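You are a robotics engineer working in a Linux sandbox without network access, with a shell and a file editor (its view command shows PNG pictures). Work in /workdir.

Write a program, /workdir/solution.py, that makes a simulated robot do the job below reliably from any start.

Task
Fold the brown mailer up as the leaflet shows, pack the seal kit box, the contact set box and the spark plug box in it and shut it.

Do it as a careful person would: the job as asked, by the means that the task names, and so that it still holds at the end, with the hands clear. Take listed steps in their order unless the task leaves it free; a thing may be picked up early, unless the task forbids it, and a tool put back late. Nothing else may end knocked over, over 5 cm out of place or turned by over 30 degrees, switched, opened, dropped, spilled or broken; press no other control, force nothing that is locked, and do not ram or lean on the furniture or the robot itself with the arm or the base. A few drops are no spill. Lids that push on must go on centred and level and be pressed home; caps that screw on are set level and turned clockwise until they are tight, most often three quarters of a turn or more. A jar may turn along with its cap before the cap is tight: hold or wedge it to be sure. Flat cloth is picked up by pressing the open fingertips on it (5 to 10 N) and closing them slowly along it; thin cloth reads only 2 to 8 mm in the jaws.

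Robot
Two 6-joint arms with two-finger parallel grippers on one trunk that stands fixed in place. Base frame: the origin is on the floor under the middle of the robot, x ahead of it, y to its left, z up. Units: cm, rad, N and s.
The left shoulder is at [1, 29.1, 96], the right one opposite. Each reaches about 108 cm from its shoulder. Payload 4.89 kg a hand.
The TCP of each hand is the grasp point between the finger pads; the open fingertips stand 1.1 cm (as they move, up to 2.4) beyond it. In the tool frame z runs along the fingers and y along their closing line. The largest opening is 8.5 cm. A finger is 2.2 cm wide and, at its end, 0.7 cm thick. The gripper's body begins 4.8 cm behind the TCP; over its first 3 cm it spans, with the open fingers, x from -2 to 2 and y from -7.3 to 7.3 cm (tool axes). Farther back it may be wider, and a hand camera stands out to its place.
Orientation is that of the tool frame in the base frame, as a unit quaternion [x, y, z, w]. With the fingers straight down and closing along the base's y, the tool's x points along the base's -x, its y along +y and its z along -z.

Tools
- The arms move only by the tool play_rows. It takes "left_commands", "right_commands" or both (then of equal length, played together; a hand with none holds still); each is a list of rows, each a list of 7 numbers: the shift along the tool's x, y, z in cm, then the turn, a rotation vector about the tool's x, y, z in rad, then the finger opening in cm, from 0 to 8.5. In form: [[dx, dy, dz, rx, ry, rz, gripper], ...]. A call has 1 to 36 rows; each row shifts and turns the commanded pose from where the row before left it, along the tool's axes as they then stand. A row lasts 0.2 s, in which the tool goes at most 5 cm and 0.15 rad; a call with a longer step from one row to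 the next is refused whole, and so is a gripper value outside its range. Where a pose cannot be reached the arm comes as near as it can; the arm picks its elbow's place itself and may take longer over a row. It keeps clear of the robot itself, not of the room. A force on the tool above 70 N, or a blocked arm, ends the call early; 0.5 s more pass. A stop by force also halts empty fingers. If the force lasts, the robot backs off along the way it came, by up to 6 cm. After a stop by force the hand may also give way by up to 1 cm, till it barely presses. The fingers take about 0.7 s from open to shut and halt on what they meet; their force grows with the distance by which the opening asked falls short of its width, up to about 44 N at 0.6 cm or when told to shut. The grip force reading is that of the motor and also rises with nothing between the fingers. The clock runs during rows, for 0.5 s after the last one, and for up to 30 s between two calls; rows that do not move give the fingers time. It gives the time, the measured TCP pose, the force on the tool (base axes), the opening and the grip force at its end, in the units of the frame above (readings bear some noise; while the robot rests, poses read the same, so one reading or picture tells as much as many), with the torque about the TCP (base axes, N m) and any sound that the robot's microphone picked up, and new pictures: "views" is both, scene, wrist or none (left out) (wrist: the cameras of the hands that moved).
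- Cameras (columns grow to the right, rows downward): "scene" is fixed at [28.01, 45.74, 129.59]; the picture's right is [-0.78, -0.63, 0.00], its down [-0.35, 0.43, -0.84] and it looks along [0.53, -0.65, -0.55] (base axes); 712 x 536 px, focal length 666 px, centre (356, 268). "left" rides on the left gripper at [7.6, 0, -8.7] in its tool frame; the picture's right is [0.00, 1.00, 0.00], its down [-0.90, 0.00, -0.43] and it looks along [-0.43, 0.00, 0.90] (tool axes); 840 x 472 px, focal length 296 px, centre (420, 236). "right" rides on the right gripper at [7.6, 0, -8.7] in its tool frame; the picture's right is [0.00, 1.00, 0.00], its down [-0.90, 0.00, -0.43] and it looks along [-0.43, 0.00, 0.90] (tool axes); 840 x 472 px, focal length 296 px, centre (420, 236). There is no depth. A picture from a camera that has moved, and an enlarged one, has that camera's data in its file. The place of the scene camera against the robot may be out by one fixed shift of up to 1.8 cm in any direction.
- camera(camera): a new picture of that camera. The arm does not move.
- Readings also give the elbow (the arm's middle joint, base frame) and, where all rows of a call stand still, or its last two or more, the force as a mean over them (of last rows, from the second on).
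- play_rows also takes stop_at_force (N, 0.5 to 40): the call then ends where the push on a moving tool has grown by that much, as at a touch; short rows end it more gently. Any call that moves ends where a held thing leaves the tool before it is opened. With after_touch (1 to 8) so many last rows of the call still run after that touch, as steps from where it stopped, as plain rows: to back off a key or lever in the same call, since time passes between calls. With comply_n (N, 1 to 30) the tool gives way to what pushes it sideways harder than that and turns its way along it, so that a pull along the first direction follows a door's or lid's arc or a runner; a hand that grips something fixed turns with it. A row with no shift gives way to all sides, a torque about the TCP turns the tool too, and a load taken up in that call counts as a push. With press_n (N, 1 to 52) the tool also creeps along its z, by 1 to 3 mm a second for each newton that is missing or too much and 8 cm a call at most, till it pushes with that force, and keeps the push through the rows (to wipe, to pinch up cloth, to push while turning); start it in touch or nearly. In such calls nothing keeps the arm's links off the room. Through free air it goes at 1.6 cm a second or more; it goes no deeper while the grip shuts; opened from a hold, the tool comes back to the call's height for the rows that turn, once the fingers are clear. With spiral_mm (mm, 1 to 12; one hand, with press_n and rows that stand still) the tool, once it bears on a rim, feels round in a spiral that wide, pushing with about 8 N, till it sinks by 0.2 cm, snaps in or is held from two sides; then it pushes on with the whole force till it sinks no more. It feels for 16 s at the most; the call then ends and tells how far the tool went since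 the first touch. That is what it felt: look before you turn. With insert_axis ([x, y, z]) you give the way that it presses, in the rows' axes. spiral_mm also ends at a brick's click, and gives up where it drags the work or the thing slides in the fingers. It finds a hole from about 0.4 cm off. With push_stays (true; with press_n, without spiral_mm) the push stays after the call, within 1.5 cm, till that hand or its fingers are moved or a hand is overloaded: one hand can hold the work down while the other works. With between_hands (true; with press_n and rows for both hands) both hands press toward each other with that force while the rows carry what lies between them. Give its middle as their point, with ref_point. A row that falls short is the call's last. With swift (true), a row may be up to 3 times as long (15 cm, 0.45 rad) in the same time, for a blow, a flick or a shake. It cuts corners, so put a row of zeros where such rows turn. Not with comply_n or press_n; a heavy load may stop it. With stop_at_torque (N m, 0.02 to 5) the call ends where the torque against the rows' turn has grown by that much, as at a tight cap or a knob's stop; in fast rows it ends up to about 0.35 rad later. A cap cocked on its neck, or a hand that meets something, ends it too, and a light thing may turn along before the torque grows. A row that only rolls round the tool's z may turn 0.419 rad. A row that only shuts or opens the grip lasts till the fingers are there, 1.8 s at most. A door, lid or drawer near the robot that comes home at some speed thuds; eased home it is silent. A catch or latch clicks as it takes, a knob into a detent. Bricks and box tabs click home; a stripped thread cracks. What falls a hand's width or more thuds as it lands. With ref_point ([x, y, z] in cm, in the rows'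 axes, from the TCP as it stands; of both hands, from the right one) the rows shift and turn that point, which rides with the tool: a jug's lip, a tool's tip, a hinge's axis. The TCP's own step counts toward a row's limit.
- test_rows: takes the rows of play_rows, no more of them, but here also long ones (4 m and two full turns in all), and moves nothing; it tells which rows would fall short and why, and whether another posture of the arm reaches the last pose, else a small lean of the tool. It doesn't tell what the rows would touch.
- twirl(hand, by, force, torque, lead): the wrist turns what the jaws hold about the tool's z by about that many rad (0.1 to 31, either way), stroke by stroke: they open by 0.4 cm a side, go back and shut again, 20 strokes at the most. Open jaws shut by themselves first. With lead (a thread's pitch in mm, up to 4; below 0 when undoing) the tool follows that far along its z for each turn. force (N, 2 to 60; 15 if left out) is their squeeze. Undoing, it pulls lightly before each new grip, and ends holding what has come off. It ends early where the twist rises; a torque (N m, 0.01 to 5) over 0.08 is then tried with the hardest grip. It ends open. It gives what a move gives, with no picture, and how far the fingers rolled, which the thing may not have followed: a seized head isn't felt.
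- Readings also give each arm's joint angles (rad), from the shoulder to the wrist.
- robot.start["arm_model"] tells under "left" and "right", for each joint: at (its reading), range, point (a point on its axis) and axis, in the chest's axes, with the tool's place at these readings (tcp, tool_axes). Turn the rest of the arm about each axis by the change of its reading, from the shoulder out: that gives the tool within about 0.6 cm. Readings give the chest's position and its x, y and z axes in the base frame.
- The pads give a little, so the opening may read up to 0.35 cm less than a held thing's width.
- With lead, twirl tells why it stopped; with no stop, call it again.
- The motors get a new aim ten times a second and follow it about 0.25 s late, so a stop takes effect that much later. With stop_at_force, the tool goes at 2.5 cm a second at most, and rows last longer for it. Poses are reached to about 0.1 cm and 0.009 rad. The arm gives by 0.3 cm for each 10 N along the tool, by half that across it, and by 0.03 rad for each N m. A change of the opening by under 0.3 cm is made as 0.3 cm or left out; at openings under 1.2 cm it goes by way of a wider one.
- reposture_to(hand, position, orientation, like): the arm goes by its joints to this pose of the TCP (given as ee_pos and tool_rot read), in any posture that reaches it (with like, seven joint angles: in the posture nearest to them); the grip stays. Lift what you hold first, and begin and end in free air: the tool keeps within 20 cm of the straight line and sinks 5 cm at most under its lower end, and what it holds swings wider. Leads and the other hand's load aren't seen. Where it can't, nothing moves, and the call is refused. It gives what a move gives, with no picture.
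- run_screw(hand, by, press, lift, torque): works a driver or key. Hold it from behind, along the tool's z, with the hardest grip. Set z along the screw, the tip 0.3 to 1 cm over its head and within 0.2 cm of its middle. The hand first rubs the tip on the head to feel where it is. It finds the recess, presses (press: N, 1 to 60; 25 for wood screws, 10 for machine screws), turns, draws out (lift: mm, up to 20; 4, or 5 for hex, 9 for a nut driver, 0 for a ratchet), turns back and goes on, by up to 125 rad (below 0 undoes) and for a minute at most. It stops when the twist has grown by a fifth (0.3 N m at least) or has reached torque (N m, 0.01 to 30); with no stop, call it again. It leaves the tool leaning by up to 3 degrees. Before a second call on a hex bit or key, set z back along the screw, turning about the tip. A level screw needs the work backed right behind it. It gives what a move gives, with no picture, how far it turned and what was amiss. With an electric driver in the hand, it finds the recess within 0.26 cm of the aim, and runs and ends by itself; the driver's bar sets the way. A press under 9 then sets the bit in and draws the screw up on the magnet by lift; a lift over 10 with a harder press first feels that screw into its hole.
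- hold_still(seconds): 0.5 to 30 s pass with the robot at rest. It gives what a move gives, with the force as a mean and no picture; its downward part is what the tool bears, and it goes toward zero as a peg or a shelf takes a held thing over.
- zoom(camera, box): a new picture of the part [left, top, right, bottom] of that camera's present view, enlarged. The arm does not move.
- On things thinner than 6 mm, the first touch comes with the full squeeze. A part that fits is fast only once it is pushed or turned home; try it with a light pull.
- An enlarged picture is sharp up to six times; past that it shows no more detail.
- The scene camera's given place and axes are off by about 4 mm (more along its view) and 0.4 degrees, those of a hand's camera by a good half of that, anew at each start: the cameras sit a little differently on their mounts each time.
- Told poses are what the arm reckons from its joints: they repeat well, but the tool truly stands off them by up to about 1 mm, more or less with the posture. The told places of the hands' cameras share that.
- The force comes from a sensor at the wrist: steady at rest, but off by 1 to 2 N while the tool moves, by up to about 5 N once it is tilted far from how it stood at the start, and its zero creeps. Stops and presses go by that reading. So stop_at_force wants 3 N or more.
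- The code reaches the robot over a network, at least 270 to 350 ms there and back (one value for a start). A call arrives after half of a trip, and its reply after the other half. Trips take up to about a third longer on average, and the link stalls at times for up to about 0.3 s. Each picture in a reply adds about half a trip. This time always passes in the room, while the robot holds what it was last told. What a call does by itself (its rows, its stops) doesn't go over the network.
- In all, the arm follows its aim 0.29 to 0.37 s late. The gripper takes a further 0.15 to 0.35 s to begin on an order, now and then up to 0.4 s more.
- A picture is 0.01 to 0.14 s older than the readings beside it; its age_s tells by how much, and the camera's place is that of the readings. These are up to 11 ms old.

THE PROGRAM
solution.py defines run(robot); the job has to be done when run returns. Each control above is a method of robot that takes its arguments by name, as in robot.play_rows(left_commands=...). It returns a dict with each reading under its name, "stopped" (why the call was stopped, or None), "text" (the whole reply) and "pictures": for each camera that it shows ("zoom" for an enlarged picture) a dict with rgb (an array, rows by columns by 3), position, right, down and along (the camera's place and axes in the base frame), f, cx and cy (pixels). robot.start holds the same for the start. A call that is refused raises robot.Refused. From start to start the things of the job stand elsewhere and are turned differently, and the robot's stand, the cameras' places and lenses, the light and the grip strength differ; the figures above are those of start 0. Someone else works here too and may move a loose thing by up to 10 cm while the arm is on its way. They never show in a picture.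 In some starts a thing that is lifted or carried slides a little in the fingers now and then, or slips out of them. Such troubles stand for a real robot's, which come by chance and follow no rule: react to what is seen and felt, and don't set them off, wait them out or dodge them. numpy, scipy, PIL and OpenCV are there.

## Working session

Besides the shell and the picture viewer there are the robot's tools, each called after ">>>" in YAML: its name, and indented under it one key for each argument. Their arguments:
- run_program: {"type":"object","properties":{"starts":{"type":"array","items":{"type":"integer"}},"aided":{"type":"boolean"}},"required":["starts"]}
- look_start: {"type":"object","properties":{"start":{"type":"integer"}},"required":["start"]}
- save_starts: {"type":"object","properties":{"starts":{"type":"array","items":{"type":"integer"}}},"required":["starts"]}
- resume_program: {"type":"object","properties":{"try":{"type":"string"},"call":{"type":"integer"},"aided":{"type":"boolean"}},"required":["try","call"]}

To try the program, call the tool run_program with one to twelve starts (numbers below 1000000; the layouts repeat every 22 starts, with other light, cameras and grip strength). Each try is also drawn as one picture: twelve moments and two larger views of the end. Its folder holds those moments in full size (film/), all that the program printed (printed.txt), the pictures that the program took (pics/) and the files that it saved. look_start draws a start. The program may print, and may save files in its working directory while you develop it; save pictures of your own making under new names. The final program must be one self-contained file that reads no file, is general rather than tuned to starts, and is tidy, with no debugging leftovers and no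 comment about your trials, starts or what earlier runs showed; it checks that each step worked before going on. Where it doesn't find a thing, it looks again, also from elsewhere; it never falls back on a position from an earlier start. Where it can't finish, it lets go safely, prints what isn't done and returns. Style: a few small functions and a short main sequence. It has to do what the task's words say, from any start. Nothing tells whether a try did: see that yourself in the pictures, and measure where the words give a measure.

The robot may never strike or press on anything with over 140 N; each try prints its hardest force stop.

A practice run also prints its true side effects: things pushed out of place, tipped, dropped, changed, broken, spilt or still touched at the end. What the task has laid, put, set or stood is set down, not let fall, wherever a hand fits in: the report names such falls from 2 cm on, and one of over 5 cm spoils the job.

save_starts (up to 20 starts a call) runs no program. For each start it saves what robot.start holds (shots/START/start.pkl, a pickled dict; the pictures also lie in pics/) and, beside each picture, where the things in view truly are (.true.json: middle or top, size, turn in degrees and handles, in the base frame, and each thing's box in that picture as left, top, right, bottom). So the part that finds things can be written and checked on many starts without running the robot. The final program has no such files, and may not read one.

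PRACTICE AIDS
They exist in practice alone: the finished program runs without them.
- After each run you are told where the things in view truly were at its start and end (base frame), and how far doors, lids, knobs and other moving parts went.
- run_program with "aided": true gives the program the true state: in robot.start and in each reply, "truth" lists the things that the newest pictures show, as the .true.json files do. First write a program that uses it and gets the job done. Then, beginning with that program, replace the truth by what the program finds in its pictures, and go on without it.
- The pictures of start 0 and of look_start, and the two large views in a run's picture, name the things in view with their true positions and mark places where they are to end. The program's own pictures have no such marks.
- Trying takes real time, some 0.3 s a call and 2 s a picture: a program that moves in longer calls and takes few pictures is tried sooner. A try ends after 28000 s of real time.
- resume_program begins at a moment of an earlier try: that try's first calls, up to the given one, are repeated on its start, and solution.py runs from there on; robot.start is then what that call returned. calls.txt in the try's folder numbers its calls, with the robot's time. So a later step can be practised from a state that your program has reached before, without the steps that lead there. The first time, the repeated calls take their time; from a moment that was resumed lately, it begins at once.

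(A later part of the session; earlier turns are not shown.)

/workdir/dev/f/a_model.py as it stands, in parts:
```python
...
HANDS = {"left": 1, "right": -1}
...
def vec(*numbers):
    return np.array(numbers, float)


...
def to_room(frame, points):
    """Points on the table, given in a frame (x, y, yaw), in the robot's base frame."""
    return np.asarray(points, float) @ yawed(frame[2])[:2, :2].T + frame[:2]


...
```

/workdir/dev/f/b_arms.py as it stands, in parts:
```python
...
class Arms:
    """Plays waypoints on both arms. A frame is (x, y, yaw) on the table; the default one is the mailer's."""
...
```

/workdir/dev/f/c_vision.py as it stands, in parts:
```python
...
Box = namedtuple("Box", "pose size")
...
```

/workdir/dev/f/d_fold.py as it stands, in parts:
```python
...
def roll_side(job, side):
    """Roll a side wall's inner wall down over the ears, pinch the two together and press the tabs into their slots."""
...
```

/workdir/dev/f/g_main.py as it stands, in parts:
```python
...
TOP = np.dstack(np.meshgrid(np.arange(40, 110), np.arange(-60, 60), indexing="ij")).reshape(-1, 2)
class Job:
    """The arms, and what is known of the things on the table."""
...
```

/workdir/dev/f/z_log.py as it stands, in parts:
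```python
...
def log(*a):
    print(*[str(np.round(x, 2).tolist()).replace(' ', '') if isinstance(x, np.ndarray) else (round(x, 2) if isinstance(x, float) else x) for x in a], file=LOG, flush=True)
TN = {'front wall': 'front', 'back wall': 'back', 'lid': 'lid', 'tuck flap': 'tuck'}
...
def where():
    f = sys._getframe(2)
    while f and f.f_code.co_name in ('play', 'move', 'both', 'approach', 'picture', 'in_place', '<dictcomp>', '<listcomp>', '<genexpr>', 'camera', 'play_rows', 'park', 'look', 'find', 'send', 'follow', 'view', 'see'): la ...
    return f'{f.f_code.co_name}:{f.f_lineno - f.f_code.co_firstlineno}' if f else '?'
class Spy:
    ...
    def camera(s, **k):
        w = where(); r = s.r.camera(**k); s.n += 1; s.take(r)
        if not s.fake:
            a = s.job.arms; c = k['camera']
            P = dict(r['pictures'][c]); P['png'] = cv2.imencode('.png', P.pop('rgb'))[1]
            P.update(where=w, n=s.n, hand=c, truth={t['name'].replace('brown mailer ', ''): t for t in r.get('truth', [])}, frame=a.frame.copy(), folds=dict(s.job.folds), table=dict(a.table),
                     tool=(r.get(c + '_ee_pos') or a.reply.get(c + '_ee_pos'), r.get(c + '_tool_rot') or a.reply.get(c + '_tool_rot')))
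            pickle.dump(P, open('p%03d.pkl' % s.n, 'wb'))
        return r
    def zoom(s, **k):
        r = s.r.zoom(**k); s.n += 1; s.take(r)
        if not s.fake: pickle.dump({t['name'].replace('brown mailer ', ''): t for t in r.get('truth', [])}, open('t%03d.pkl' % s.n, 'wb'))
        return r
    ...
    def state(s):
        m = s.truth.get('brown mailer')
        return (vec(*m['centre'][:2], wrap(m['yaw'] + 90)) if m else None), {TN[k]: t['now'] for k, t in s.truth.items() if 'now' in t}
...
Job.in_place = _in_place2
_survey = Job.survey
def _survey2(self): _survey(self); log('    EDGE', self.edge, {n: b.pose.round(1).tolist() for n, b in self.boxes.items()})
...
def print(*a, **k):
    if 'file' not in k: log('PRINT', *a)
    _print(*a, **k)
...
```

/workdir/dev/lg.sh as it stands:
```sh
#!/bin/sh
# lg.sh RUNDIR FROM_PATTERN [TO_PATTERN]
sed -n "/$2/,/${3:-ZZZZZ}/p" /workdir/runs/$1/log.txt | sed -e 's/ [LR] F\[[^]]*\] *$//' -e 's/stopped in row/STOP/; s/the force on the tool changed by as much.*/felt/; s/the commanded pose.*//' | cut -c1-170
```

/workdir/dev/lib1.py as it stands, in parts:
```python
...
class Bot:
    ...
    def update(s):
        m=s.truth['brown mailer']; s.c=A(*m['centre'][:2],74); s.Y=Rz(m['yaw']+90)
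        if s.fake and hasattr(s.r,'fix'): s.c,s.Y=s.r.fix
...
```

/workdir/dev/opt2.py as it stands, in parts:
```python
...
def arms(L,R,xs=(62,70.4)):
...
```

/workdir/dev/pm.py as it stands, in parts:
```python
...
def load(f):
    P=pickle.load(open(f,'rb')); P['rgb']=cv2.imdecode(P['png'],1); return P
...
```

>>> run_program:
  starts: [14,2]
  aided: true

```text
start 14: the program ran to its end; ended at 510 s after 170 calls; force stops 0; side effects: pk box left side is still touched; pk box left inner is still touched; picture: runs/036_start14/film.png
truly, at the start (base frame, cm): brown mailer middle [78.4, 17.2, 74.1], turned -82.0 degrees; seal kit box middle [92.6, -4.1, 74.9], turned 26.0 degrees; brown mailer inside top [78.8, 17.3, 74.3], turned -82.0 degrees; contact set box middle [92.5, -22.9, 74.9], turned -151.0 degrees; spark plug box middle [87.9, 35.5, 75.1], turned 152.0 degrees; brown mailer left inner wall middle [75.6, 36.2, 74.1], turned to 0.0 degrees (shut 90.0, open 0.0); brown mailer left wall top middle [76.1, 33.0, 74.1], turned to 0.0 degrees (shut 90.0, open 0.0); brown mailer left front ear middle [68.3, 27.9, 74.1], turned to -0.0 degrees (shut 90.0, open 0.0); brown mailer left outer wall middle [76.5, 29.8, 74.1], turned to -0.0 degrees (shut 90.0, open 0.0); brown mailer left back ear middle [85.0, 30.3, 74.1], turned to 0.0 degrees (shut 90.0, open 0.0); brown mailer right front ear middle [71.8, 4.1, 74.1], turned to -0.0 degrees (shut 90.0, open 0.0); brown mailer front wall middle [70.0, 16.0, 74.1], turned to 0.0 degrees (shut 90.0, open 0.0); brown mailer right inner wall middle [81.2, -1.7, 74.1], turned to 0.0 degrees (shut 90.0, open 0.0); brown mailer right wall top middle [80.7, 1.4, 74.1], turned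 to 0.0 degrees (shut 90.0, open 0.0); brown mailer left lid wing middle [93.7, 30.4, 74.1], turned to 0.0 degrees (shut 90.0, open 0.0); brown mailer right outer wall middle [80.2, 4.6, 74.1], turned to -0.0 degrees (shut 90.0, open 0.0)
truly, at the end (base frame, cm): brown mailer middle [61.3, 20.3, 93.3], turned -114.0 degrees; seal kit box middle [81.6, -25.0, 74.9], turned 0.0 degrees; brown mailer inside top [61.7, 20.2, 93.0], turned -114.0 degrees; contact set box middle [92.5, -22.9, 74.9], turned -151.0 degrees; spark plug box middle [88.6, 45.6, 75.1], turned -180.0 degrees; brown mailer left front ear middle [65.8, 26.8, 100.3], turned to 89.1 degrees (shut 90.0, open 0.0); brown mailer left wall top middle [70.0, 26.0, 98.4], turned to 49.8 degrees (shut 90.0, open 0.0); brown mailer left outer wall middle [67.5, 27.6, 97.3], turned to 87.5 degrees (shut 90.0, open 0.0); brown mailer left inner wall middle [67.6, 25.3, 97.0], turned to 96.0 degrees (shut 90.0, open 0.0); brown mailer front wall middle [60.8, 18.3, 99.6], turned to 82.0 degrees (shut 90.0, open 0.0); brown mailer left lid wing middle [78.2, 25.5, 92.5], turned to 1.1 degrees (shut 90.0, open 0.0); brown mailer back wall middle [66.5, 19.5, 89.0], turned to 81.7 degrees (shut 90.0, open 0.0); brown mailer lid middle [74.0, 16.0, 89.2], turned to -18.5 degrees (shut 90.0, open 0.0); brown mailer right back ear middle [61.7, 10.6, 88.3], turned to 84.0 degrees (shut 90.0, open 0.0); brown mailer tuck flap middle [81.4, 13.0, 88.7], turned to -0.0 degrees (shut 90.0, open 0.0); brown mailer right outer wall middle [56.4, 9.1, 89.5], turned to 0.5 degrees (shut 90.0, open 0.0)
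truly, parts that move: brown mailer left inner wall turns from 90 (shut) to 0 (open) degrees: 0 at the start, 0 to 119.2 on the way, 96 at the end; brown mailer left wall top turns from 90 (shut) to 0 (open) degrees: 0 at the start, 0 to 74.8 on the way, 49.8 at the end; brown mailer left front ear turns from 90 (shut) to 0 (open) degrees: -0 at the start, -72 to 172 on the way, 89.1 at the end; brown mailer left outer wall turns from 90 (shut) to 0 (open) degrees: -0 at the start, -0 to 90.9 on the way, 87.5 at the end; brown mailer left back ear turns from 90 (shut) to 0 (open) degrees: 0 at the start, -70.7 to 172 on the way, 89 at the end; brown mailer right front ear turns from 90 (shut) to 0 (open) degrees: -0 at the start, -73.3 to 171.9 on the way, 91.5 at the end; brown mailer front wall turns from 90 (shut) to 0 (open) degrees: 0 at the start, -0.2 to 159.6 on the way, 82 at the end; brown mailer right inner wall turns from 90 (shut) to 0 (open) degrees: 0 at the start, 0 to 0.2 on the way, 0.2 at the end
Not done, from this step on: the mailer can't be made out

start 2: the program ran to its end; ended at 633 s after 279 calls; force stops 0; side effects: none; picture: runs/036_start2/film.png
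truly, at the start (base frame, cm): brown mailer middle [60.0, 0.1, 74.1], turned -102.0 degrees; seal kit box middle [72.0, -22.1, 74.9], turned 155.0 degrees; brown mailer inside top [60.4, 0.0, 74.3], turned -102.0 degrees; contact set box middle [79.0, -34.3, 74.9], turned 170.0 degrees; spark plug box middle [85.4, 29.6, 75.1], turned -104.0 degrees; brown mailer right inner wall middle [56.0, -18.7, 74.1], turned to 0.0 degrees (shut 90.0, open 0.0); brown mailer right wall top middle [56.6, -15.6, 74.1], turned to 0.0 degrees (shut 90.0, open 0.0); brown mailer right outer wall middle [57.3, -12.4, 74.1], turned to -0.0 degrees (shut 90.0, open 0.0); brown mailer right back ear middle [65.7, -13.4, 74.1], turned to 0.0 degrees (shut 90.0, open 0.0); brown mailer left inner wall middle [64.0, 18.8, 74.1], turned to 0.0 degrees (shut 90.0, open 0.0); brown mailer left front ear middle [54.2, 13.5, 74.1], turned to -0.0 degrees (shut 90.0, open 0.0); brown mailer left wall top middle [63.3, 15.7, 74.1], turned to 0.0 degrees (shut 90.0, open 0.0); brown mailer left outer wall middle [62.6, 12.5, 74.1], turned to -0.0 degrees (shut 90.0, open 0.0); brown mailer right front ear middle [49.2, -9.9, 74.1], turned to -0.0 degrees (shut 90.0, open 0.0); brown mailer right lid wing middle [74.4, -14.1, 74.1], turned to 0.0 degrees (shut 90.0, open 0.0); brown mailer left back ear middle [70.7, 10.0, 74.1], turned to 0.0 degrees (shut 90.0, open 0.0)
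truly, at the end (base frame, cm): brown mailer right wall top middle [62.4, -9.2, 80.0], turned to 90.4 degrees (shut 90.0, open 0.0); brown mailer left wall top middle [62.8, 9.8, 80.0], turned to 79.9 degrees (shut 90.0, open 0.0); brown mailer right outer wall middle [62.4, -9.6, 77.1], turned to 89.5 degrees (shut 90.0, open 0.0); brown mailer right lid wing middle [62.4, -8.5, 77.6], turned to 88.9 degrees (shut 90.0, open 0.0); brown mailer left outer wall middle [62.8, 10.1, 77.1], turned to 89.6 degrees (shut 90.0, open 0.0); brown mailer left lid wing middle [62.8, 9.0, 77.6], turned to 88.9 degrees (shut 90.0, open 0.0); brown mailer right inner wall middle [62.4, -8.9, 77.1], turned to 88.9 degrees (shut 90.0, open 0.0); brown mailer left inner wall middle [62.8, 9.4, 77.2], turned to 99.3 degrees (shut 90.0, open 0.0); brown mailer lid middle [62.6, 0.3, 79.8], turned to 90.7 degrees (shut 90.0, open 0.0); brown mailer tuck flap middle [57.2, 0.4, 77.0], turned to 88.8 degrees (shut 90.0, open 0.0); brown mailer front wall middle [56.9, 0.4, 77.0], turned to 89.1 degrees (shut 90.0, open 0.0); brown mailer back wall middle [68.2, 0.2, 77.1], turned to 91.3 degrees (shut 90.0, open 0.0)
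truly, parts that move: brown mailer right inner wall turns from 90 (shut) to 0 (open) degrees: 0 at the start, 0 to 107.4 on the way, 88.9 at the end; brown mailer right wall top turns from 90 (shut) to 0 (open) degrees: 0 at the start, 0 to 99.1 on the way, 90.4 at the end; brown mailer right outer wall turns from 90 (shut) to 0 (open) degrees: -0 at the start, -0 to 90.4 on the way, 89.5 at the end; brown mailer right back ear turns from 90 (shut) to 0 (open) degrees: 0 at the start, -70.4 to 164.3 on the way, 89.5 at the end; brown mailer left inner wall turns from 90 (shut) to 0 (open) degrees: 0 at the start, 0 to 111 on the way, 99.3 at the end; brown mailer left front ear turns from 90 (shut) to 0 (open) degrees: -0 at the start, -71.7 to 172 on the way, 89.5 at the end; brown mailer left wall top turns from 90 (shut) to 0 (open) degrees: 0 at the start, 0 to 80 on the way, 79.9 at the end; brown mailer left outer wall turns from 90 (shut) to 0 (open) degrees: -0 at the start, -0 to 90.7 on the way, 89.6 at the end
pack the boxes: stopped in row 10 (right hand): the held thing left the tool; the commanded pose is now the measured one
The mailer is folded, packed and shut.
```

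View /workdir/runs/036_start2/film.png

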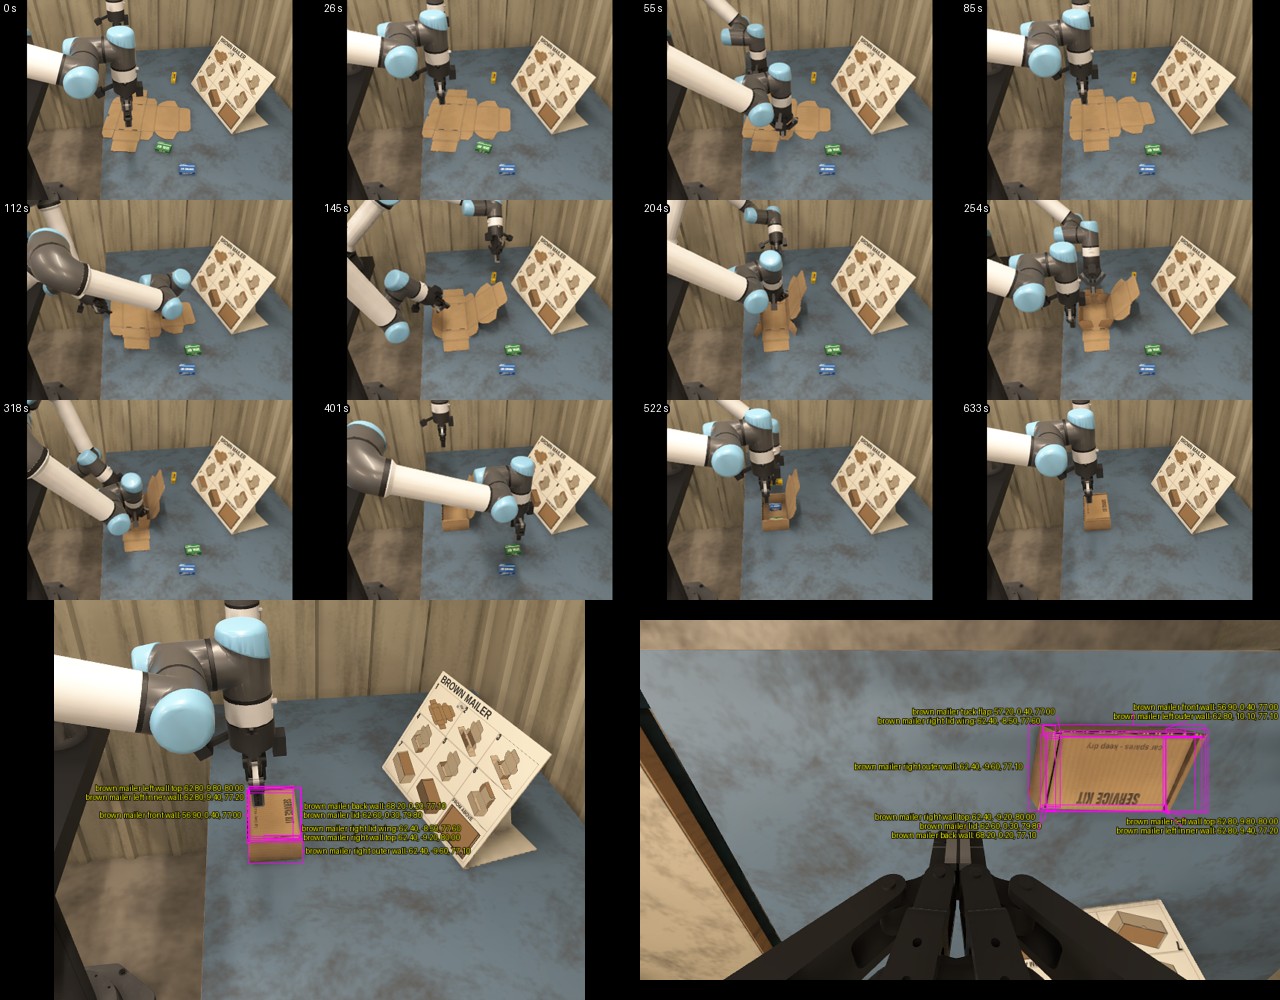

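```bash
cd /workdir/dev; grep -E "SEE|err|BOX|IN_PLACE|EDGE|PRINT" ../runs/036_start14/log.txt | cut -c1-200; ./lg.sh 036_start14 "straighten_walls" | grep -vE "SEE|err" | head -50
```

```text
    SEE True [78.22,17.3,8.22] amiss 0.0084  (2s)
    err [-0.18,0.1,0.22] 
    EDGE 56.8 {'seal kit box': [93.2, -4.4, 25.7], 'contact set box': [91.9, -22.6, 27.6], 'spark plug box': [87.4, 35.4, -28.0]}
    SEE True [78.22,17.31,8.24] amiss 0.0083  (2s)
    err [-0.18,0.11,0.24] 
    BOX seal kit box [92.27,-4.06,26.0]  true [92.6,-4.1,74.9,26.0]
    SEE True [78.23,17.31,8.24] amiss 0.0085  (2s)
    err [-0.17,0.11,0.24] 
    BOX spark plug box [88.25,35.73,-27.99]  true [87.9,35.5,75.1,152.0]
    SEE True [78.21,17.31,8.23] amiss 0.0081  (2s)
    err [-0.19,0.11,0.23] 
    SEE True [65.62,4.04,1.73] amiss 0.0058  (0s)
    err [-0.18,0.04,-0.27] 
    SEE True [65.6,4.04,1.7] amiss 0.0064  (2s)
    err [-0.2,0.04,-0.3] 
    SEE True [65.83,4.03,1.79] amiss 0.0011  (0s)
    err [0.03,0.03,-0.21] 
    SEE True [65.83,4.07,1.8] amiss 0.0014 front=42 back=38 (1s)
    err [0.03,0.07,-0.2] front:-0(true) back:-0(true)
    SEE True [65.77,4.06,1.78] amiss 0.0010 front=42 back=80 lid=-17 backE=-35 backER=-35 (1s)
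    err [-0.03,0.06,-0.22] back:37(true) back_ear_r:0(true) lid:0(true)
    SEE True [65.79,4.08,1.81] amiss 0.0013 front=84 back=80 lid=-17 frontE=-35 backE=-34 frontER=-35 backER=-35 (1s)
    err [-0.01,0.08,-0.19] front:42(true)
    SEE True [65.8,4.08,1.63] amiss 0.0010 front=80 back=80 lid=-17 frontE=90 backE=90 frontER=-35 backER=-35 (1s)
    err [0.0,0.08,-0.37] 
    SEE True [65.87,4.16,2.13] amiss 0.0009 front=73 back=64 lid=-18 frontE=90 backE=91 frontER=89 backER=85 (1s)
    err [-0.03,0.16,0.13] front:80(true) back:80(true)
    SEE False [65.87,4.16,2.13] amiss 0.8365 front=73 back=64 lid=-18 frontE=90 backE=91 frontER=89 backER=85 (32s)
    err [5.37,-12.64,2.13] inner:119(true) top:60(true) outer:90(true) front:82(true) back:82(true)
    SEE False [65.87,4.16,2.13] amiss 0.8365 front=73 back=64 lid=-18 frontE=90 backE=91 frontER=89 backER=85 (32s)
    err [5.37,-12.54,2.13] inner:119(true) top:60(true) outer:90(true) front:82(true) back:82(true)
    SEE False [65.87,4.16,2.13] amiss 0.7443 front=73 back=64 lid=-18 frontE=90 backE=91 frontER=89 backER=85 (30s)
    err [10.27,-12.54,2.13] inner:119(true) top:60(true) outer:90(true) front:82(true) back:82(true)
    SEE False [65.87,4.16,2.13] amiss 1.0945 front=73 back=64 lid=-18 frontE=90 backE=91 frontER=89 backER=85 (29s)
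    err [0.37,-12.54,2.13] inner:119(true) top:60(true) outer:90(true) front:82(true) back:82(true)
PRINT Not done, from this step on: the mailer can't be made out
137 straighten_walls:10 t321 L [10.2,14.4,9.9] F[-1,1,0]
138 straighten_walls:10 t324 L [5.0,23.0,10.2] F[-1,1,0]
139 lift_edge:8 t327 L [0.0,24.0,0.1] F[0,-1,1]
140 lift_edge:9 t329 L [0.0,22.9,0.1] F[0,6,0]
141 lift_edge:10 t333 L [0.1,21.2,4.2] F[-1,7,4]
142 lift_edge:11 t335 L [0.0,24.0,0.3] F[0,0,1]
143 lift_edge:12 t338 L [0.0,21.1,1.2] F[-1,2,0]
144 raise_side:12 t341 L [0.0,16.0,5.9] F[0,2,-1]
145 raise_side:13 t345 L [0.0,7.3,6.9] F[-1,2,3]
146 raise_side:16 t348 L [0.0,9.0,14.2] F[0,0,0]
147 roll_side:14 t350 L [-0.9,20.5,5.8] F[-1,1,0] g4.08/0
148 roll_side:15 t356 L [-0.9,8.3,4.2] F[-1,-1,5] g4.48/2
149 roll_side:16 t358 L [-0.8,8.7,3.9] F[-1,-2,4] g3.96/2 R F[-4,-1,5] STOP 5 (left hand): the held thing left the tool; 
150 roll_side:16 t360 L [-1.0,9.5,3.3] F[-1,0,2] g3.69/1 R [0.1,-3.3,0.7] F[-5,0,25] 
151 roll_side:17 t362 L [-1.0,9.6,3.2] F[1,-2,-1] g1.93/2
152 roll_side:19 t364 L [-1.0,9.3,3.2] F[-1,-7,1] g0.92/31
153 roll_side:24 t368 L F[0,2,1] g0.92/31 R [3.1,9.4,6.3] F[-3,-1,18] 
154 roll_side:26 t370 L [-1.0,9.6,3.3] F[0,1,1] g2.60/0
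155 roll_side:27 t372 L F[-1,0,2] g2.64/1 R [1.9,-0.0,11.3] F[-1,1,0] 
156 roll_side:28 t375 L [-7.9,24.1,15.9] F[-1,0,0] g0.92/26
157 attempt:10 t378 L [-2.2,22.2,24.9] F[0,0,0] g0.92/26 R [-4.0,-21.9,24.9] F[-1,2,0] 
160 attempt:10 t411 L [-2.2,22.1,25.1] F[0,0,0] g0.92/26 R [-3.8,-21.9,25.1] F[-2,1,0] 
163 attempt:10 t444 L [-7.1,22.3,25.1] F[1,0,0] g0.92/26 R [-8.8,-21.7,25.0] F[0,1,0] 
166 attempt:10 t476 L [2.8,21.9,25.1] F[0,0,0] g0.92/26 R [1.1,-22.1,25.1] F[0,0,0] 
PRINT Not done, from this step on: the mailer can't be made out
169 let_go:10 t508 L [2.8,21.9,25.1] F[0,0,0] g2.48/2 R [1.1,-22.1,25.1] F[-1,0,0] 
170 let_go:15 t510 L [2.8,21.9,25.1] F[0,0,0] g2.48/2 R [1.1,-22.1,25.1] F[-1,0,0] 
```

View /workdir/runs/036_start14/film.png

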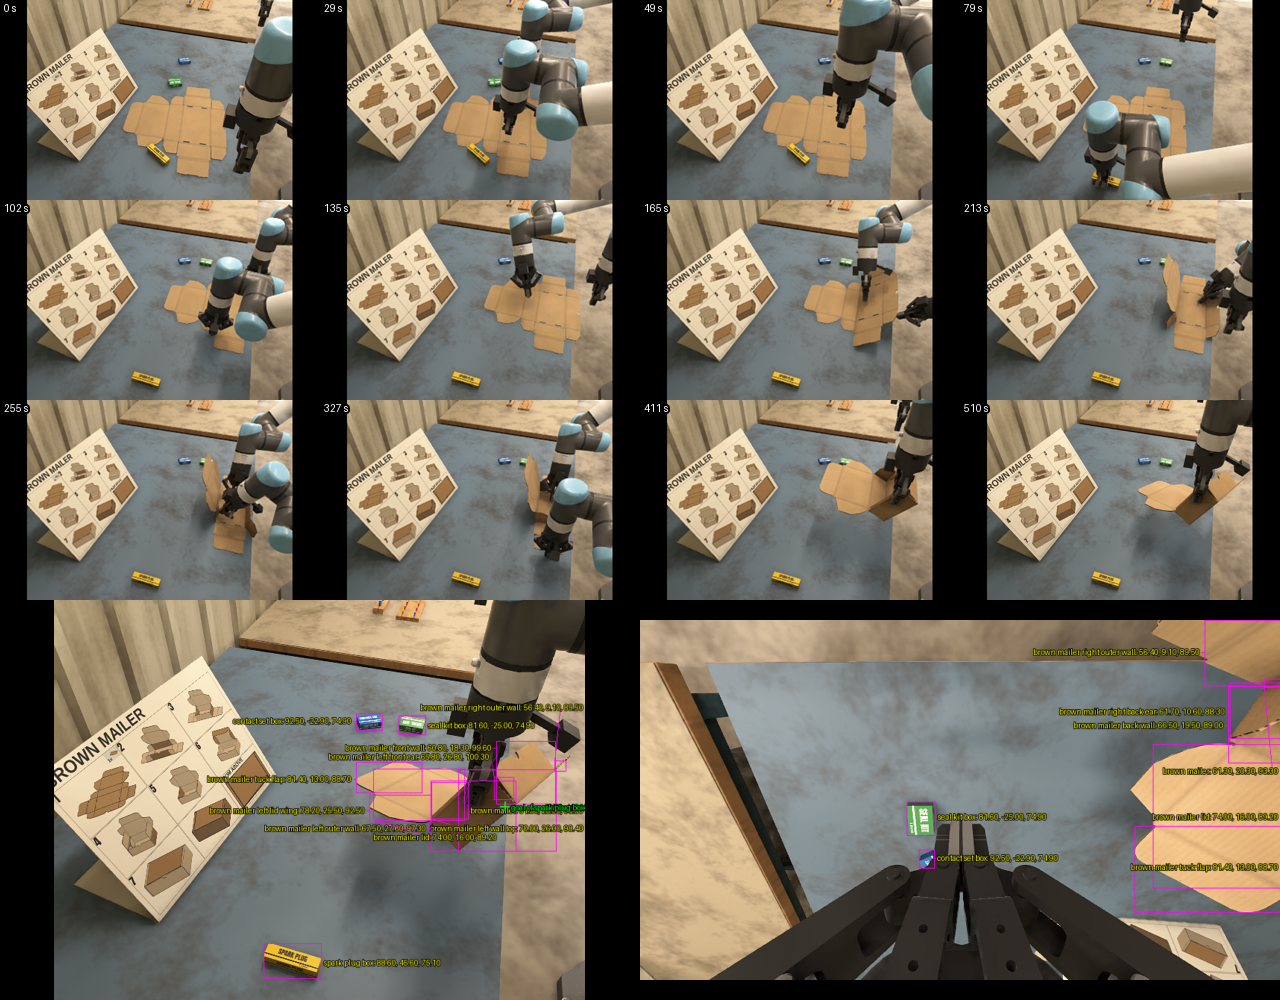

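```bash
cd /workdir/dev; ./lg.sh 036_start2 "straighten_walls" | grep -vE "^    err" | cut -c1-150 | head -150
```

```text
123 straighten_walls:10 t276 L [10.1,14.4,9.9] F[-2,-1,0]
124 straighten_walls:10 t279 L [4.9,23.0,10.2] F[-1,-1,0]
125 lift_edge:8 t282 L [-0.1,24.0,0.0] F[0,0,1]
126 lift_edge:9 t284 L [-0.1,22.9,0.0] F[-1,10,3]
127 lift_edge:10 t288 L [-0.1,21.2,4.1] F[-1,6,3]
128 lift_edge:11 t290 L [-0.1,24.0,0.2] F[0,0,1]
129 lift_edge:12 t293 L [-0.1,21.0,1.1] F[-1,0,-1]
130 raise_side:12 t296 L [-0.0,16.0,5.8] F[-1,2,0]
131 raise_side:13 t300 L [-0.1,7.2,6.9] F[1,2,3]
132 raise_side:16 t303 L [-0.1,9.0,14.1] F[0,0,0]
133 roll_side:14 t305 L [-0.9,20.5,5.7] F[-2,0,0] g4.07/0
134 roll_side:15 t311 L [-0.9,8.4,4.2] F[-1,-1,7] g4.36/4
135 roll_side:16 t314 L [-0.6,8.8,3.9] F[0,-3,4] g3.85/2 R F[-2,0,5] STOP 6 (left hand): the held thing left the tool; 
136 roll_side:16 t316 L [-1.1,9.6,3.2] F[-1,-2,1] g3.63/2 R [0.3,-3.3,0.7] F[2,-2,27] 
137 roll_side:17 t318 L [-1.0,9.6,3.2] F[0,-3,-1] g1.80/1
138 roll_side:19 t320 L [-1.0,9.4,3.1] F[0,-7,1] g0.92/43
139 roll_side:24 t324 L F[1,1,1] g0.92/44 R [3.0,9.5,6.3] F[-3,-2,21] 
140 roll_side:26 t326 L [-1.0,9.7,3.2] F[0,0,1] g2.60/0
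141 roll_side:27 t328 L F[0,0,1] g2.60/0 R [1.9,-0.0,11.3] F[0,0,0]  heard: click, click
142 roll_side:28 t330 L [-8.2,24.1,16.0] F[0,0,0]
143 attempt:10 t333 L [-3.6,22.0,24.9] F[-1,0,0] R [-2.7,-22.0,25.0] F[0,0,-1] 
    SEE True [61.88,0.4,-1.03] amiss 0.0008 front=88 back=89 lid=-16 frontE=91 backE=91 outer=90 top=90 inner=90 frontER=90 backER=86 (1s)
    BOX spark plug box [87.07,33.13,71.85]  true [85.4,29.6,75.1,-104.0]
146 roll_side:8 t339 L [-0.0,4.1,10.0] F[-1,0,0] R [-7.9,-20.1,14.0] F[0,0,0] 
149 roll_side:9 t343 L [-0.0,3.5,0.7] F[-6,1,28]
150 lift_edge:8 t348 L F[-5,1,28] R [0.2,-24.1,0.1] F[0,0,3] 
151 lift_edge:9 t350 L F[-5,1,27] R [0.2,-23.0,0.1] F[-1,-10,4] 
152 lift_edge:10 t353 L F[-5,1,27] R [0.2,-21.3,4.2] F[1,-8,5] 
153 lift_edge:11 t355 L F[-6,1,28] R [0.2,-24.0,0.2] F[1,0,0] 
154 lift_edge:12 t359 L F[-5,1,28] R [0.2,-21.1,1.1] F[0,0,0] 
155 raise_side:12 t361 L F[-5,1,27] R [0.1,-16.1,5.8] F[-1,-2,0] 
156 raise_side:13 t365 L F[-5,0,28] R [0.1,-7.3,6.8] F[0,-2,3] 
157 raise_side:16 t367 L F[-5,1,27] R [0.1,-9.1,14.1] F[0,0,-1] 
158 roll_side:14 t370 L F[-5,1,26] R [-0.8,-20.5,5.7] F[-1,0,1] g4.11/0 
159 roll_side:15 t375 L F[-5,0,25] R [-0.8,-8.4,4.0] F[1,1,4] g4.25/1 
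160 roll_side:16 t378 L F[-5,1,26] R [-0.8,-9.6,3.4] F[1,1,1] g3.63/1 
161 roll_side:17 t380 L F[-5,-1,26] R [-0.8,-9.2,3.4] F[1,13,-1] g2.05/14 
162 roll_side:19 t382 L F[-5,-1,26] R [-0.8,-9.6,3.6] F[-2,-1,6] g0.97/30 
163 roll_side:24 t386 L [3.1,-9.3,6.2] F[-3,1,18] R F[-2,-1,5] g0.97/30 
164 roll_side:26 t389 L F[-2,2,14] R [-0.8,-9.6,3.4] F[0,-1,-1] g2.64/0  heard: click, click
165 roll_side:27 t391 L [2.0,0.1,11.3] F[-1,-1,-1] R F[0,-1,0] g2.64/0 
166 roll_side:28 t394 L F[-1,-1,0] R [-8.0,-24.1,16.0] F[0,0,-1] 
167 attempt:10 t396 L [-3.5,21.9,25.2] F[0,-1,0] R [-2.6,-22.2,25.0] F[0,0,-1] 
    SEE True [61.95,0.26,-0.94] amiss 0.0008 front=88 back=90 lid=-18 frontE=91 backE=91 outer=89 top=89 inner=90 frontER=90 backER=88 outerR=90 topR=
170 pick:6 t401 L F[0,0,0] R [22.2,-24.9,10.4] F[0,1,0] g6.95/0 
    BOX seal kit box [83.62,-25.03,-0.2]  true [83.5,-25.0,74.9,180.0]
172 pick:14 t404 L F[0,0,0] R [22.2,-24.9,4.9] F[1,0,0] g6.95/0 
173 pick:15 t406 L F[0,0,0] R [22.2,-24.9,1.4] F[1,0,0] g6.95/0 
174 pick:16 t408 L F[0,0,0] R [22.2,-24.9,0.9] F[0,0,2] g4.44/11 
175 pick:19 t409 L F[0,0,0] R [22.2,-24.9,4.3] F[0,0,-1] g4.44/10 
176 carry_in:6 t412 L F[0,0,0] R [7.5,-23.0,4.1] F[1,0,-1] g4.11/0 STOP 10 (right hand): the held thing left the tool; 
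PRINT pack the boxes: STOP 10 (right hand): the held thing left the tool; 
177 let_go:10 t414 L [-3.5,22.1,25.2] F[0,0,0] R [7.5,-23.0,4.4] F[1,1,-1] g5.63/0 
178 let_go:15 t416 L [-3.5,22.1,25.2] F[0,0,0] R [7.3,-23.0,24.2] F[0,0,-2] g5.63/0 
179 attempt:10 t418 L [-3.3,22.0,25.0] F[-1,0,0] R [-2.8,-22.0,25.0] F[1,0,-1] 
    SEE True [61.95,0.27,-0.91] amiss 0.0006 front=89 back=91 lid=-19 frontE=91 backE=91 outer=90 top=89 inner=90 frontER=90 backER=88 outerR=90 topR=
182 pick:6 t424 L F[0,0,0] R [22.2,-25.0,10.4] F[1,0,0] g6.89/0 
    BOX seal kit box [76.87,-23.53,179.82]  true [76.7,-23.5,74.9,179.0]
184 pick:6 t426 L F[0,0,0] R [15.4,-23.6,10.4] F[1,0,0] g6.89/0 
    BOX seal kit box [76.89,-23.47,179.78]  true [76.7,-23.5,74.9,179.0]
186 pick:14 t428 L F[0,0,0] R [15.5,-23.6,4.8] F[1,0,0] g6.89/0 
187 pick:15 t431 L F[-1,-1,0] R [15.5,-23.6,1.3] F[1,1,0] g6.89/0 
188 pick:16 t432 L F[0,0,0] R [15.5,-23.6,0.8] F[0,0,0] g4.44/10 
189 pick:19 t434 L F[0,0,0] R [15.5,-23.6,4.3] F[0,0,-1] g4.44/10 
190 carry_in:6 t438 L F[0,0,1] R [0.5,-16.9,7.9] F[1,0,-1] g4.44/10 
191 carry_in:9 t439 L [-3.0,22.0,24.9] F[0,0,0] R [0.5,-2.5,7.9] F[1,0,0] g4.44/10 
194 set_down:3 t442 L F[0,-1,1] R [0.6,-2.5,2.5] F[1,0,-1] g4.44/11 
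195 set_down:5 t444 L F[-1,0,0] R [0.6,-2.5,1.3] F[0,1,-1] g4.44/10 STOP 6 (right hand): felt
196 set_down:7 t446 L F[0,0,1] R [0.6,-2.5,1.4] F[0,0,0] g5.08/0 
197 set_down:8 t448 L F[-1,0,0] R [0.6,-2.5,4.7] F[0,0,-1] g5.08/0 
198 pack:13 t452 L F[-1,0,0] R [0.4,-1.1,1.7] F[0,0,-1] 
199 pack:15 t454 L F[-1,0,0] R [-1.1,0.1,15.1] F[1,0,-1] g6.01/0 
    SEE True [61.89,0.26,-0.95] amiss 0.0096 front=89 back=90 lid=-18 frontE=91 backE=91 outer=90 top=89 inner=90 frontER=90 backER=88 outerR=90 topR=
    BOX seal kit box [62.36,-5.31,177.92]  true [62.1,-5.2,75.2,178.0]
202 attempt:10 t461 L [-3.4,21.9,25.0] F[0,0,0] R [-2.8,-22.0,25.2] F[1,1,-1] 
    SEE True [61.95,0.28,-0.94] amiss 0.0006 front=88 back=90 lid=-18 frontE=91 backE=91 outer=90 top=88 inner=90 frontER=90 backER=88 outerR=90 topR=
205 pick:6 t466 L F[0,0,0] R [18.2,-34.3,10.2] F[0,0,0] g6.36/0 
    BOX contact set box [79.21,-34.28,-10.1]  true [79.0,-34.3,74.9,170.0]
207 pick:14 t469 L F[0,0,0] R [18.1,-34.3,4.8] F[0,0,0] g6.36/0 
208 pick:15 t471 L F[0,-1,0] R [18.1,-34.3,1.3] F[1,0,0] g6.36/0 
209 pick:16 t473 L F[0,-1,0] R [18.1,-34.3,0.9] F[0,0,0] g3.96/11 
210 pick:19 t474 L F[0,-1,1] R [18.1,-34.3,4.3] F[0,0,-1] g3.96/11 
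211 carry_in:6 t478 L F[0,0,0] R [0.6,-15.3,7.9] F[0,0,-1] g3.96/11 
212 carry_in:9 t480 L [-3.0,22.0,25.0] F[-1,0,0] R [0.6,2.6,7.9] F[0,0,-1] g3.96/11 
215 set_down:3 t483 L F[-1,0,0] R [0.7,2.6,2.5] F[0,0,-1] g3.96/11 
216 set_down:5 t486 L F[-1,0,0] R [0.7,2.6,1.2] F[1,0,0] g3.96/11 STOP 7 (right hand): felt
217 set_down:7 t487 L F[-1,0,0] R [0.7,2.6,1.2] F[0,0,-1] g4.60/0 
218 set_down:8 t489 L F[-1,0,1] R [0.6,2.6,4.5] F[0,0,-1] g4.60/0 
219 pack:13 t493 L F[-1,0,0] R [0.4,1.6,1.6] F[0,0,-1] 
220 pack:15 t495 L F[-1,-1,0] R [-1.1,-0.0,15.1] F[0,0,-1] g5.96/0 
    SEE True [61.86,0.25,-1.01] amiss 0.0099 front=89 back=90 lid=-18 frontE=91 backE=91 outer=90 top=88 inner=90 frontER=90 backER=88 outerR=90 topR=
    BOX seal kit box [62.3,-5.32,178.36]  true [62.1,-5.2,75.2,178.0]
    BOX contact set box [62.46,6.11,-2.75]  true [62.2,5.9,75.2,-180.0]
223 attempt:10 t502 L [-3.5,22.0,25.0] F[0,0,0] R [-2.8,-22.1,25.1] F[0,1,-1] 
    SEE True [61.95,0.26,-0.98] amiss 0.0010 front=88 back=90 lid=-18 frontE=91 backE=91 outer=89 top=88 inner=90 frontER=90 backER=88 outerR=90 topR=
226 pick:6 t508 L [23.5,30.0,9.8] F[0,-1,0] g4.84/0
    BOX spark plug box [85.41,29.61,75.44]  true [85.4,29.6,75.1,-104.0]
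228 pick:14 t510 L [22.9,29.8,4.3] F[-1,0,1] g4.84/0
229 pick:15 t513 L [22.9,29.8,0.7] F[0,0,0] g4.84/0
230 pick:16 t515 L [22.8,29.8,0.5] F[-1,0,0] g2.35/12
231 pick:19 t516 L [22.9,29.8,4.0] F[-1,0,-1] g2.35/11
232 carry_in:6 t522 L [0.3,16.2,7.9] F[0,-1,0] g2.35/12
233 carry_in:9 t524 L [0.3,0.3,7.8] F[-1,0,0] g2.35/12 R [-3.0,-22.0,25.1] F[0,0,0] 
236 set_down:3 t527 L [0.3,0.4,2.4] F[-1,0,1] g2.35/12
237 set_down:5 t530 L [0.3,0.3,0.8] F[0,0,1] g2.35/13 R F[1,0,-1] STOP 7 (left hand): felt
238 set_down:7 t531 L [0.3,0.3,0.8] F[0,0,1] g2.99/0
239 set_down:8 t533 L [0.3,0.3,4.1] F[-1,0,0] g2.99/0
240 pack:15 t534 L [-1.0,0.0,15.0] F[-1,-1,0] g6.01/0
    SEE True [61.87,0.35,-0.93] amiss 0.0008 front=88 back=91 lid=-19 frontE=91 backE=91 outer=90 top=88 inner=90 frontER=90 backER=88 outerR=90 topR=
    BOX seal kit box [62.54,-5.25,178.09]  true [62.1,-5.2,75.2,178.0]
    BOX contact set box [62.44,6.24,-2.26]  true [62.2,5.9,75.2,-180.0]
    BOX spark plug box [62.54,0.77,-0.58]  true [62.2,0.6,75.4,179.0]
243 attempt:10 t540 L [-3.3,21.8,25.1] F[-1,0,0] R [-2.7,-22.0,25.1] F[0,0,-1] 
    SEE True [61.95,0.26,-0.96] amiss 0.0011 front=88 back=91 lid=-19 frontE=91 backE=91 outer=90 top=88 inner=90 frontER=90 backER=88 outerR=90 topR=
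246 crease_flaps:13 t546 L [12.9,6.0,24.9] F[-2,0,0] R [10.1,-15.6,18.0] F[-2,0,1] g7.04/0 
249 crease_flaps:15 t549 L F[-1,0,0] R [8.7,-7.6,13.9] F[-1,0,1] g7.04/0 
250 crease_flaps:16 t551 L F[-2,0,0] R [8.5,-7.0,13.7] F[-3,0,4] g0.33/39 
251 crease_flaps:18 t553 L [13.1,-0.0,18.5] F[-1,0,0] R F[-2,1,3] g0.33/39 
252 crease_flaps:19 t556 L [5.3,0.0,16.6] F[1,0,4] R F[-3,2,5] g0.33/39 
253 crease_flaps:20 t562 L [7.6,10.7,11.1] F[-2,0,0] g4.00/0 R F[-2,0,4] g0.33/38 
254 crease_flaps:22 t565 L [7.5,10.5,11.0] F[-2,0,0] g0.29/39 R F[-2,1,4] g0.33/38 
255 crease_flaps:23 t566 L F[-2,0,0] g0.29/39 R [8.5,-7.0,13.5] F[-2,1,1] g2.00/0 
256 crease_flaps:24 t569 L F[-2,0,0] g0.29/39 R [7.7,-10.4,11.2] F[-2,0,1] g2.00/0 
257 crease_flaps:25 t571 L F[-3,0,0] g0.29/39 R [7.7,-10.4,11.2] F[-2,0,2] g0.29/38 
258 crease_flaps:29 t579 L [6.0,9.1,11.8] F[-1,-4,4] g0.33/38 R [6.2,-8.4,11.9] F[1,-2,1] g0.29/39 
259 crease_flaps:29 t583 L [6.2,9.6,11.7] F[-1,-2,3] g0.29/39 R [6.4,-9.5,11.9] F[-1,1,7] g0.33/38 
260 crease_flaps:30 t585 L [6.2,9.6,11.7] F[-2,0,1] g2.49/0 R [6.3,-9.5,11.9] F[-1,-1,0] g2.49/0 
261 crease_flaps:31 t588 L [-1.1,18.1,18.0] F[-1,0,0] g2.99/0 R [-0.9,-18.0,18.1] F[0,0,0] g2.99/0 
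262 attempt:10 t591 L [-3.4,22.0,25.0] F[0,0,0] R [-2.7,-22.1,25.2] F[1,1,-1] 
    SEE True [62.42,0.36,-1.13] amiss 0.0016 front=89 back=92 lid=-22 tuck=56 frontE=91 backE=91 wing=62 outer=90 top=88 inner=90 frontER=90 backER=88
265 shut_lid:19 t598 L [7.9,17.3,13.7] F[-2,-1,0] g2.99/0 R [8.0,-17.1,13.9] F[-2,2,1] g2.99/0 
268 shut_lid:20 t601 L [7.6,11.7,13.0] F[-2,-1,0] g2.99/0 R [7.8,-11.7,13.2] F[-2,1,1] g2.99/0 
269 shut_lid:21 t603 L [7.5,8.4,13.1] F[-1,1,1] g2.99/1 R [7.8,-8.3,13.2] F[-2,-1,1] g2.99/0 
270 shut_lid:22 t607 L [0.4,8.8,8.1] F[-2,-1,2] g2.99/1 R [0.7,-8.7,8.2] F[0,-1,2] g2.99/0 
271 shut_lid:24 t612 L [-2.4,0.1,14.5] F[-1,0,1] g3.61/0 R F[-1,0,4] g2.99/1 
272 shut_lid:26 t614 L [-4.3,0.1,11.8] F[0,0,3] g3.61/0 R F[-2,0,1] g2.99/0 
273 shut_lid:27 t619 L F[-1,0,2] g3.61/0 R [6.9,-0.1,3.7] F[0,1,1] 
274 shut_lid:28 t623 L [-3.3,0.1,8.1] F[-2,-1,2] g3.61/0
275 shut_lid:30 t626 L [-5.3,0.2,5.9] F[0,0,3] g3.61/0
276 shut_lid:31 t630 L [-6.0,20.2,16.0] F[-1,-1,0] R [10.2,-18.0,14.2] F[1,1,0] 
277 attempt:10 t632 L [-3.5,22.1,25.0] F[0,0,0] R [-2.5,-22.1,25.1] F[1,0,-1] 
    SEE True [62.72,0.33,-1.18] amiss 0.0005 front=90 back=92 lid=90 tuck=90 frontE=91 backE=91 wing=89 outer=90 top=89 inner=90 frontER=90 backER=88 
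PRINT The mailer is folded, packed and shut.
```

```bash
cd /workdir/dev; grep -nE "^(12[6-9]|13[0-7]) " ../runs/036_start14/log.txt | cut -c1-140; ls ../runs/036_start14/*.pkl | tail -12 | xargs -n1 basename | tr '\n' ' '; grep -E "^    err" ../runs/036_start2/log.txt | cut -c1-40 | tr '\n' ' '
python3 - <<'E'
p='/workdir/dev/f/z_log.py'; s=open(p).read()
s=s.replace("table=dict(a.table),","table=dict(a.table),\n                     job={k: (v if k != 'boxes' else {n: tuple(b) for n, b in v.items()}) for k, v in vars(s.job).items() if k in ('casts', 'mounts', 'edge', 'boxes', 'packed', 'tabs')},")
s=s.replace("_survey = Job.survey","""_park = Job.park
def _park2(self, frame): _park(self, frame); self.robot.fresh = set()
Job.park = _park2
_survey = Job.survey""")
open(p,'w').write(s)
E
cat > mkres.py <<'E'
"""mkres.py RUN CALL -> f/z_state.py : the job's state at the first picture after this call"""
import sys,glob,pickle,numpy as np
run,call=sys.argv[1],int(sys.argv[2])
fs=sorted(glob.glob(f'/workdir/runs/{run}/p[0-9]*.pkl'))
P=pickle.load(open([f for f in fs if int(f[-7:-4])>call][0],'rb'))
S=dict(frame=P['frame'],folds=P['folds'],table=P['table'],job=P.get('job',{}))
open('/workdir/dev/f/z_state.py','w').write('''

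STATE = pickle.loads(%r)
def resumed(robot):
    job = Job.__new__(Job); job.robot, job.arms = robot, Arms(robot); robot.job = job
    vars(job).update(casts={h: (-.33, 0) for h in HANDS}, mounts={h: np.zeros(6) for h in HANDS}, backdrops={}, edge=56.8, clear=set(map(tuple, TOP.tolist())), boxes={}, packed=set(), felt=True, tabs={1: 0, -1: 0})
    vars(job).update(STATE['job']); job.boxes = {n: Box(*b) for n, b in job.boxes.items()}
    job.folds, job.arms.frame, job.arms.table = STATE['folds'], STATE['frame'], STATE['table']
    return job
SHOTS = []
def snap(job, tag='', names=None, spot=(0, 0, 3), half=60):
    r = job.robot; r.fresh = set()
    if not hasattr(snap, 'cam'): snap.cam = r.r.camera(camera='scene')['pictures']['scene']
    C = snap.cam; d = vec(*to_room(job.arms.frame, spot[:2]), 74 + spot[2]) - C['position']
    x, y = (C[c] + C['f'] * (d @ C[k]) / (d @ C['along']) for c, k in (('cx', 'right'), ('cy', 'down')))
    P = r.zoom(camera='scene', box=[int(v) for v in (x - half, y - half, x + half, y + half)])['pictures']['zoom']; f, folds = r.state()
    log('  ', tag, f, ' '.join('%%s=%%.0f' %% (k, a) for k, a in folds.items() if k in [TN.get(n) for n in r.fresh] and (not names or k in names)))
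    SHOTS.append(cv2.putText(cv2.resize(P['rgb'][..., ::-1].copy(), (320, 320)), str(tag), (5, 25), 0, .8, (0, 255, 255), 2))
    S = SHOTS + [SHOTS[0] * 0] * (-len(SHOTS) %% 5)
    cv2.imwrite('snaps.png', np.vstack([np.hstack(S[i:i + 5]) for i in range(0, len(S), 5)]))
def snapping(job, first=0, **k):
    play, count = job.arms.play, [0]
    def spy(*a, **kw):
        out = play(*a, **kw); count[0] += 1
        if count[0] > first: snap(job, count[0], **k)
        return out
    job.arms.play = spy
''' % pickle.dumps(S))
print(P['where'],P['n'],S['frame'],S['table'])
E
python3 mkres.py 036_start14 132
cat > f/z_res.py <<'E'


def _run(robot):
    job = resumed(robot); job.in_place = lambda: True
    snapping(job, 2, names=('outer', 'top', 'inner', 'front', 'back'), spot=(0, 9, 3))
    roll_side(job, 1)
E
sed -i "s/'send', 'follow', 'view', 'see')/'send', 'follow', 'view', 'see', 'spy')/" f/z_log.py
```

```text
109:126 fold_ears:18 t290 L F[-5,2,25] R [-10.2,-10.5,2.0] F[0,0,0] 
110:127 fold_ears:20 t295 L F[-5,3,24] R [-4.6,-6.0,2.7] F[0,0,0] 
111:128 fold_ears:21 t297 L F[-4,3,24] R [-0.9,-5.0,9.9] F[-1,0,-1] 
112:129 fold_ears:23 t300 L [0.0,4.0,10.1] F[-1,1,0] R [-7.8,-23.9,15.9] F[-1,1,0] 
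113:130 attempt:10 t303 L [-2.4,22.1,25.1] F[0,0,0] R [-3.5,-21.8,25.0] F[-1,0,0] 
116:133 roll_side:8 t309 L [-8.0,20.0,14.1] F[0,0,1] R [-0.0,-4.0,10.0] F[-1,1,0] 
117:136 roll_side:9 t313 L F[0,0,1] R [0.0,-3.3,0.7] F[-5,0,25] 
118:137 straighten_walls:10 t321 L [10.2,14.4,9.9] F[-1,1,0] R F[-5,1,26] 
p131.pkl p132.pkl p134.pkl p135.pkl p158.pkl p159.pkl p161.pkl p162.pkl p164.pkl p165.pkl p167.pkl p168.pkl     err [0.07,-0.15,-0.16]      err [0.09,-0.14,-0.16]      err [0.08,-0.15,-0.14]      err [0.07,-0.09,-0.59]      err [0.06,-0.08,-0.6]      err [0.06,0.09,-0.47]      err [0.11,0.03,0.46] back:-0(true) f     err [0.12,0.02,0.5] lid:0(true) back     err [0.12,0.01,0.5] front:42(true)     err [0.06,0.1,0.15]      err [0.13,0.03,-0.32] back:80(true)      err [0.18,0.1,-0.03] inner:99(true)      err [0.15,-0.04,0.06] inner:99(true)     err [0.15,-0.03,0.09] inner:99(true)     err [0.09,-0.04,0.05] inner:99(true)     err [0.15,-0.02,0.06] inner:99(true)     err [0.06,-0.05,-0.01] inner:99(true     err [0.15,-0.04,0.02] inner:99(true)     err [0.07,0.05,0.07] inner:99(true)      err [0.15,-0.04,0.04] inner:99(true)     err [0.22,0.06,-0.13] inner:99(true)     err [0.12,0.03,-0.18] inner:99(true) _in_place2:1 134 [65.87330581  4.15637151  2.1334501 ] {'left': np.float64(74.08), 'right': np.float64(74.02000000000001)}
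```

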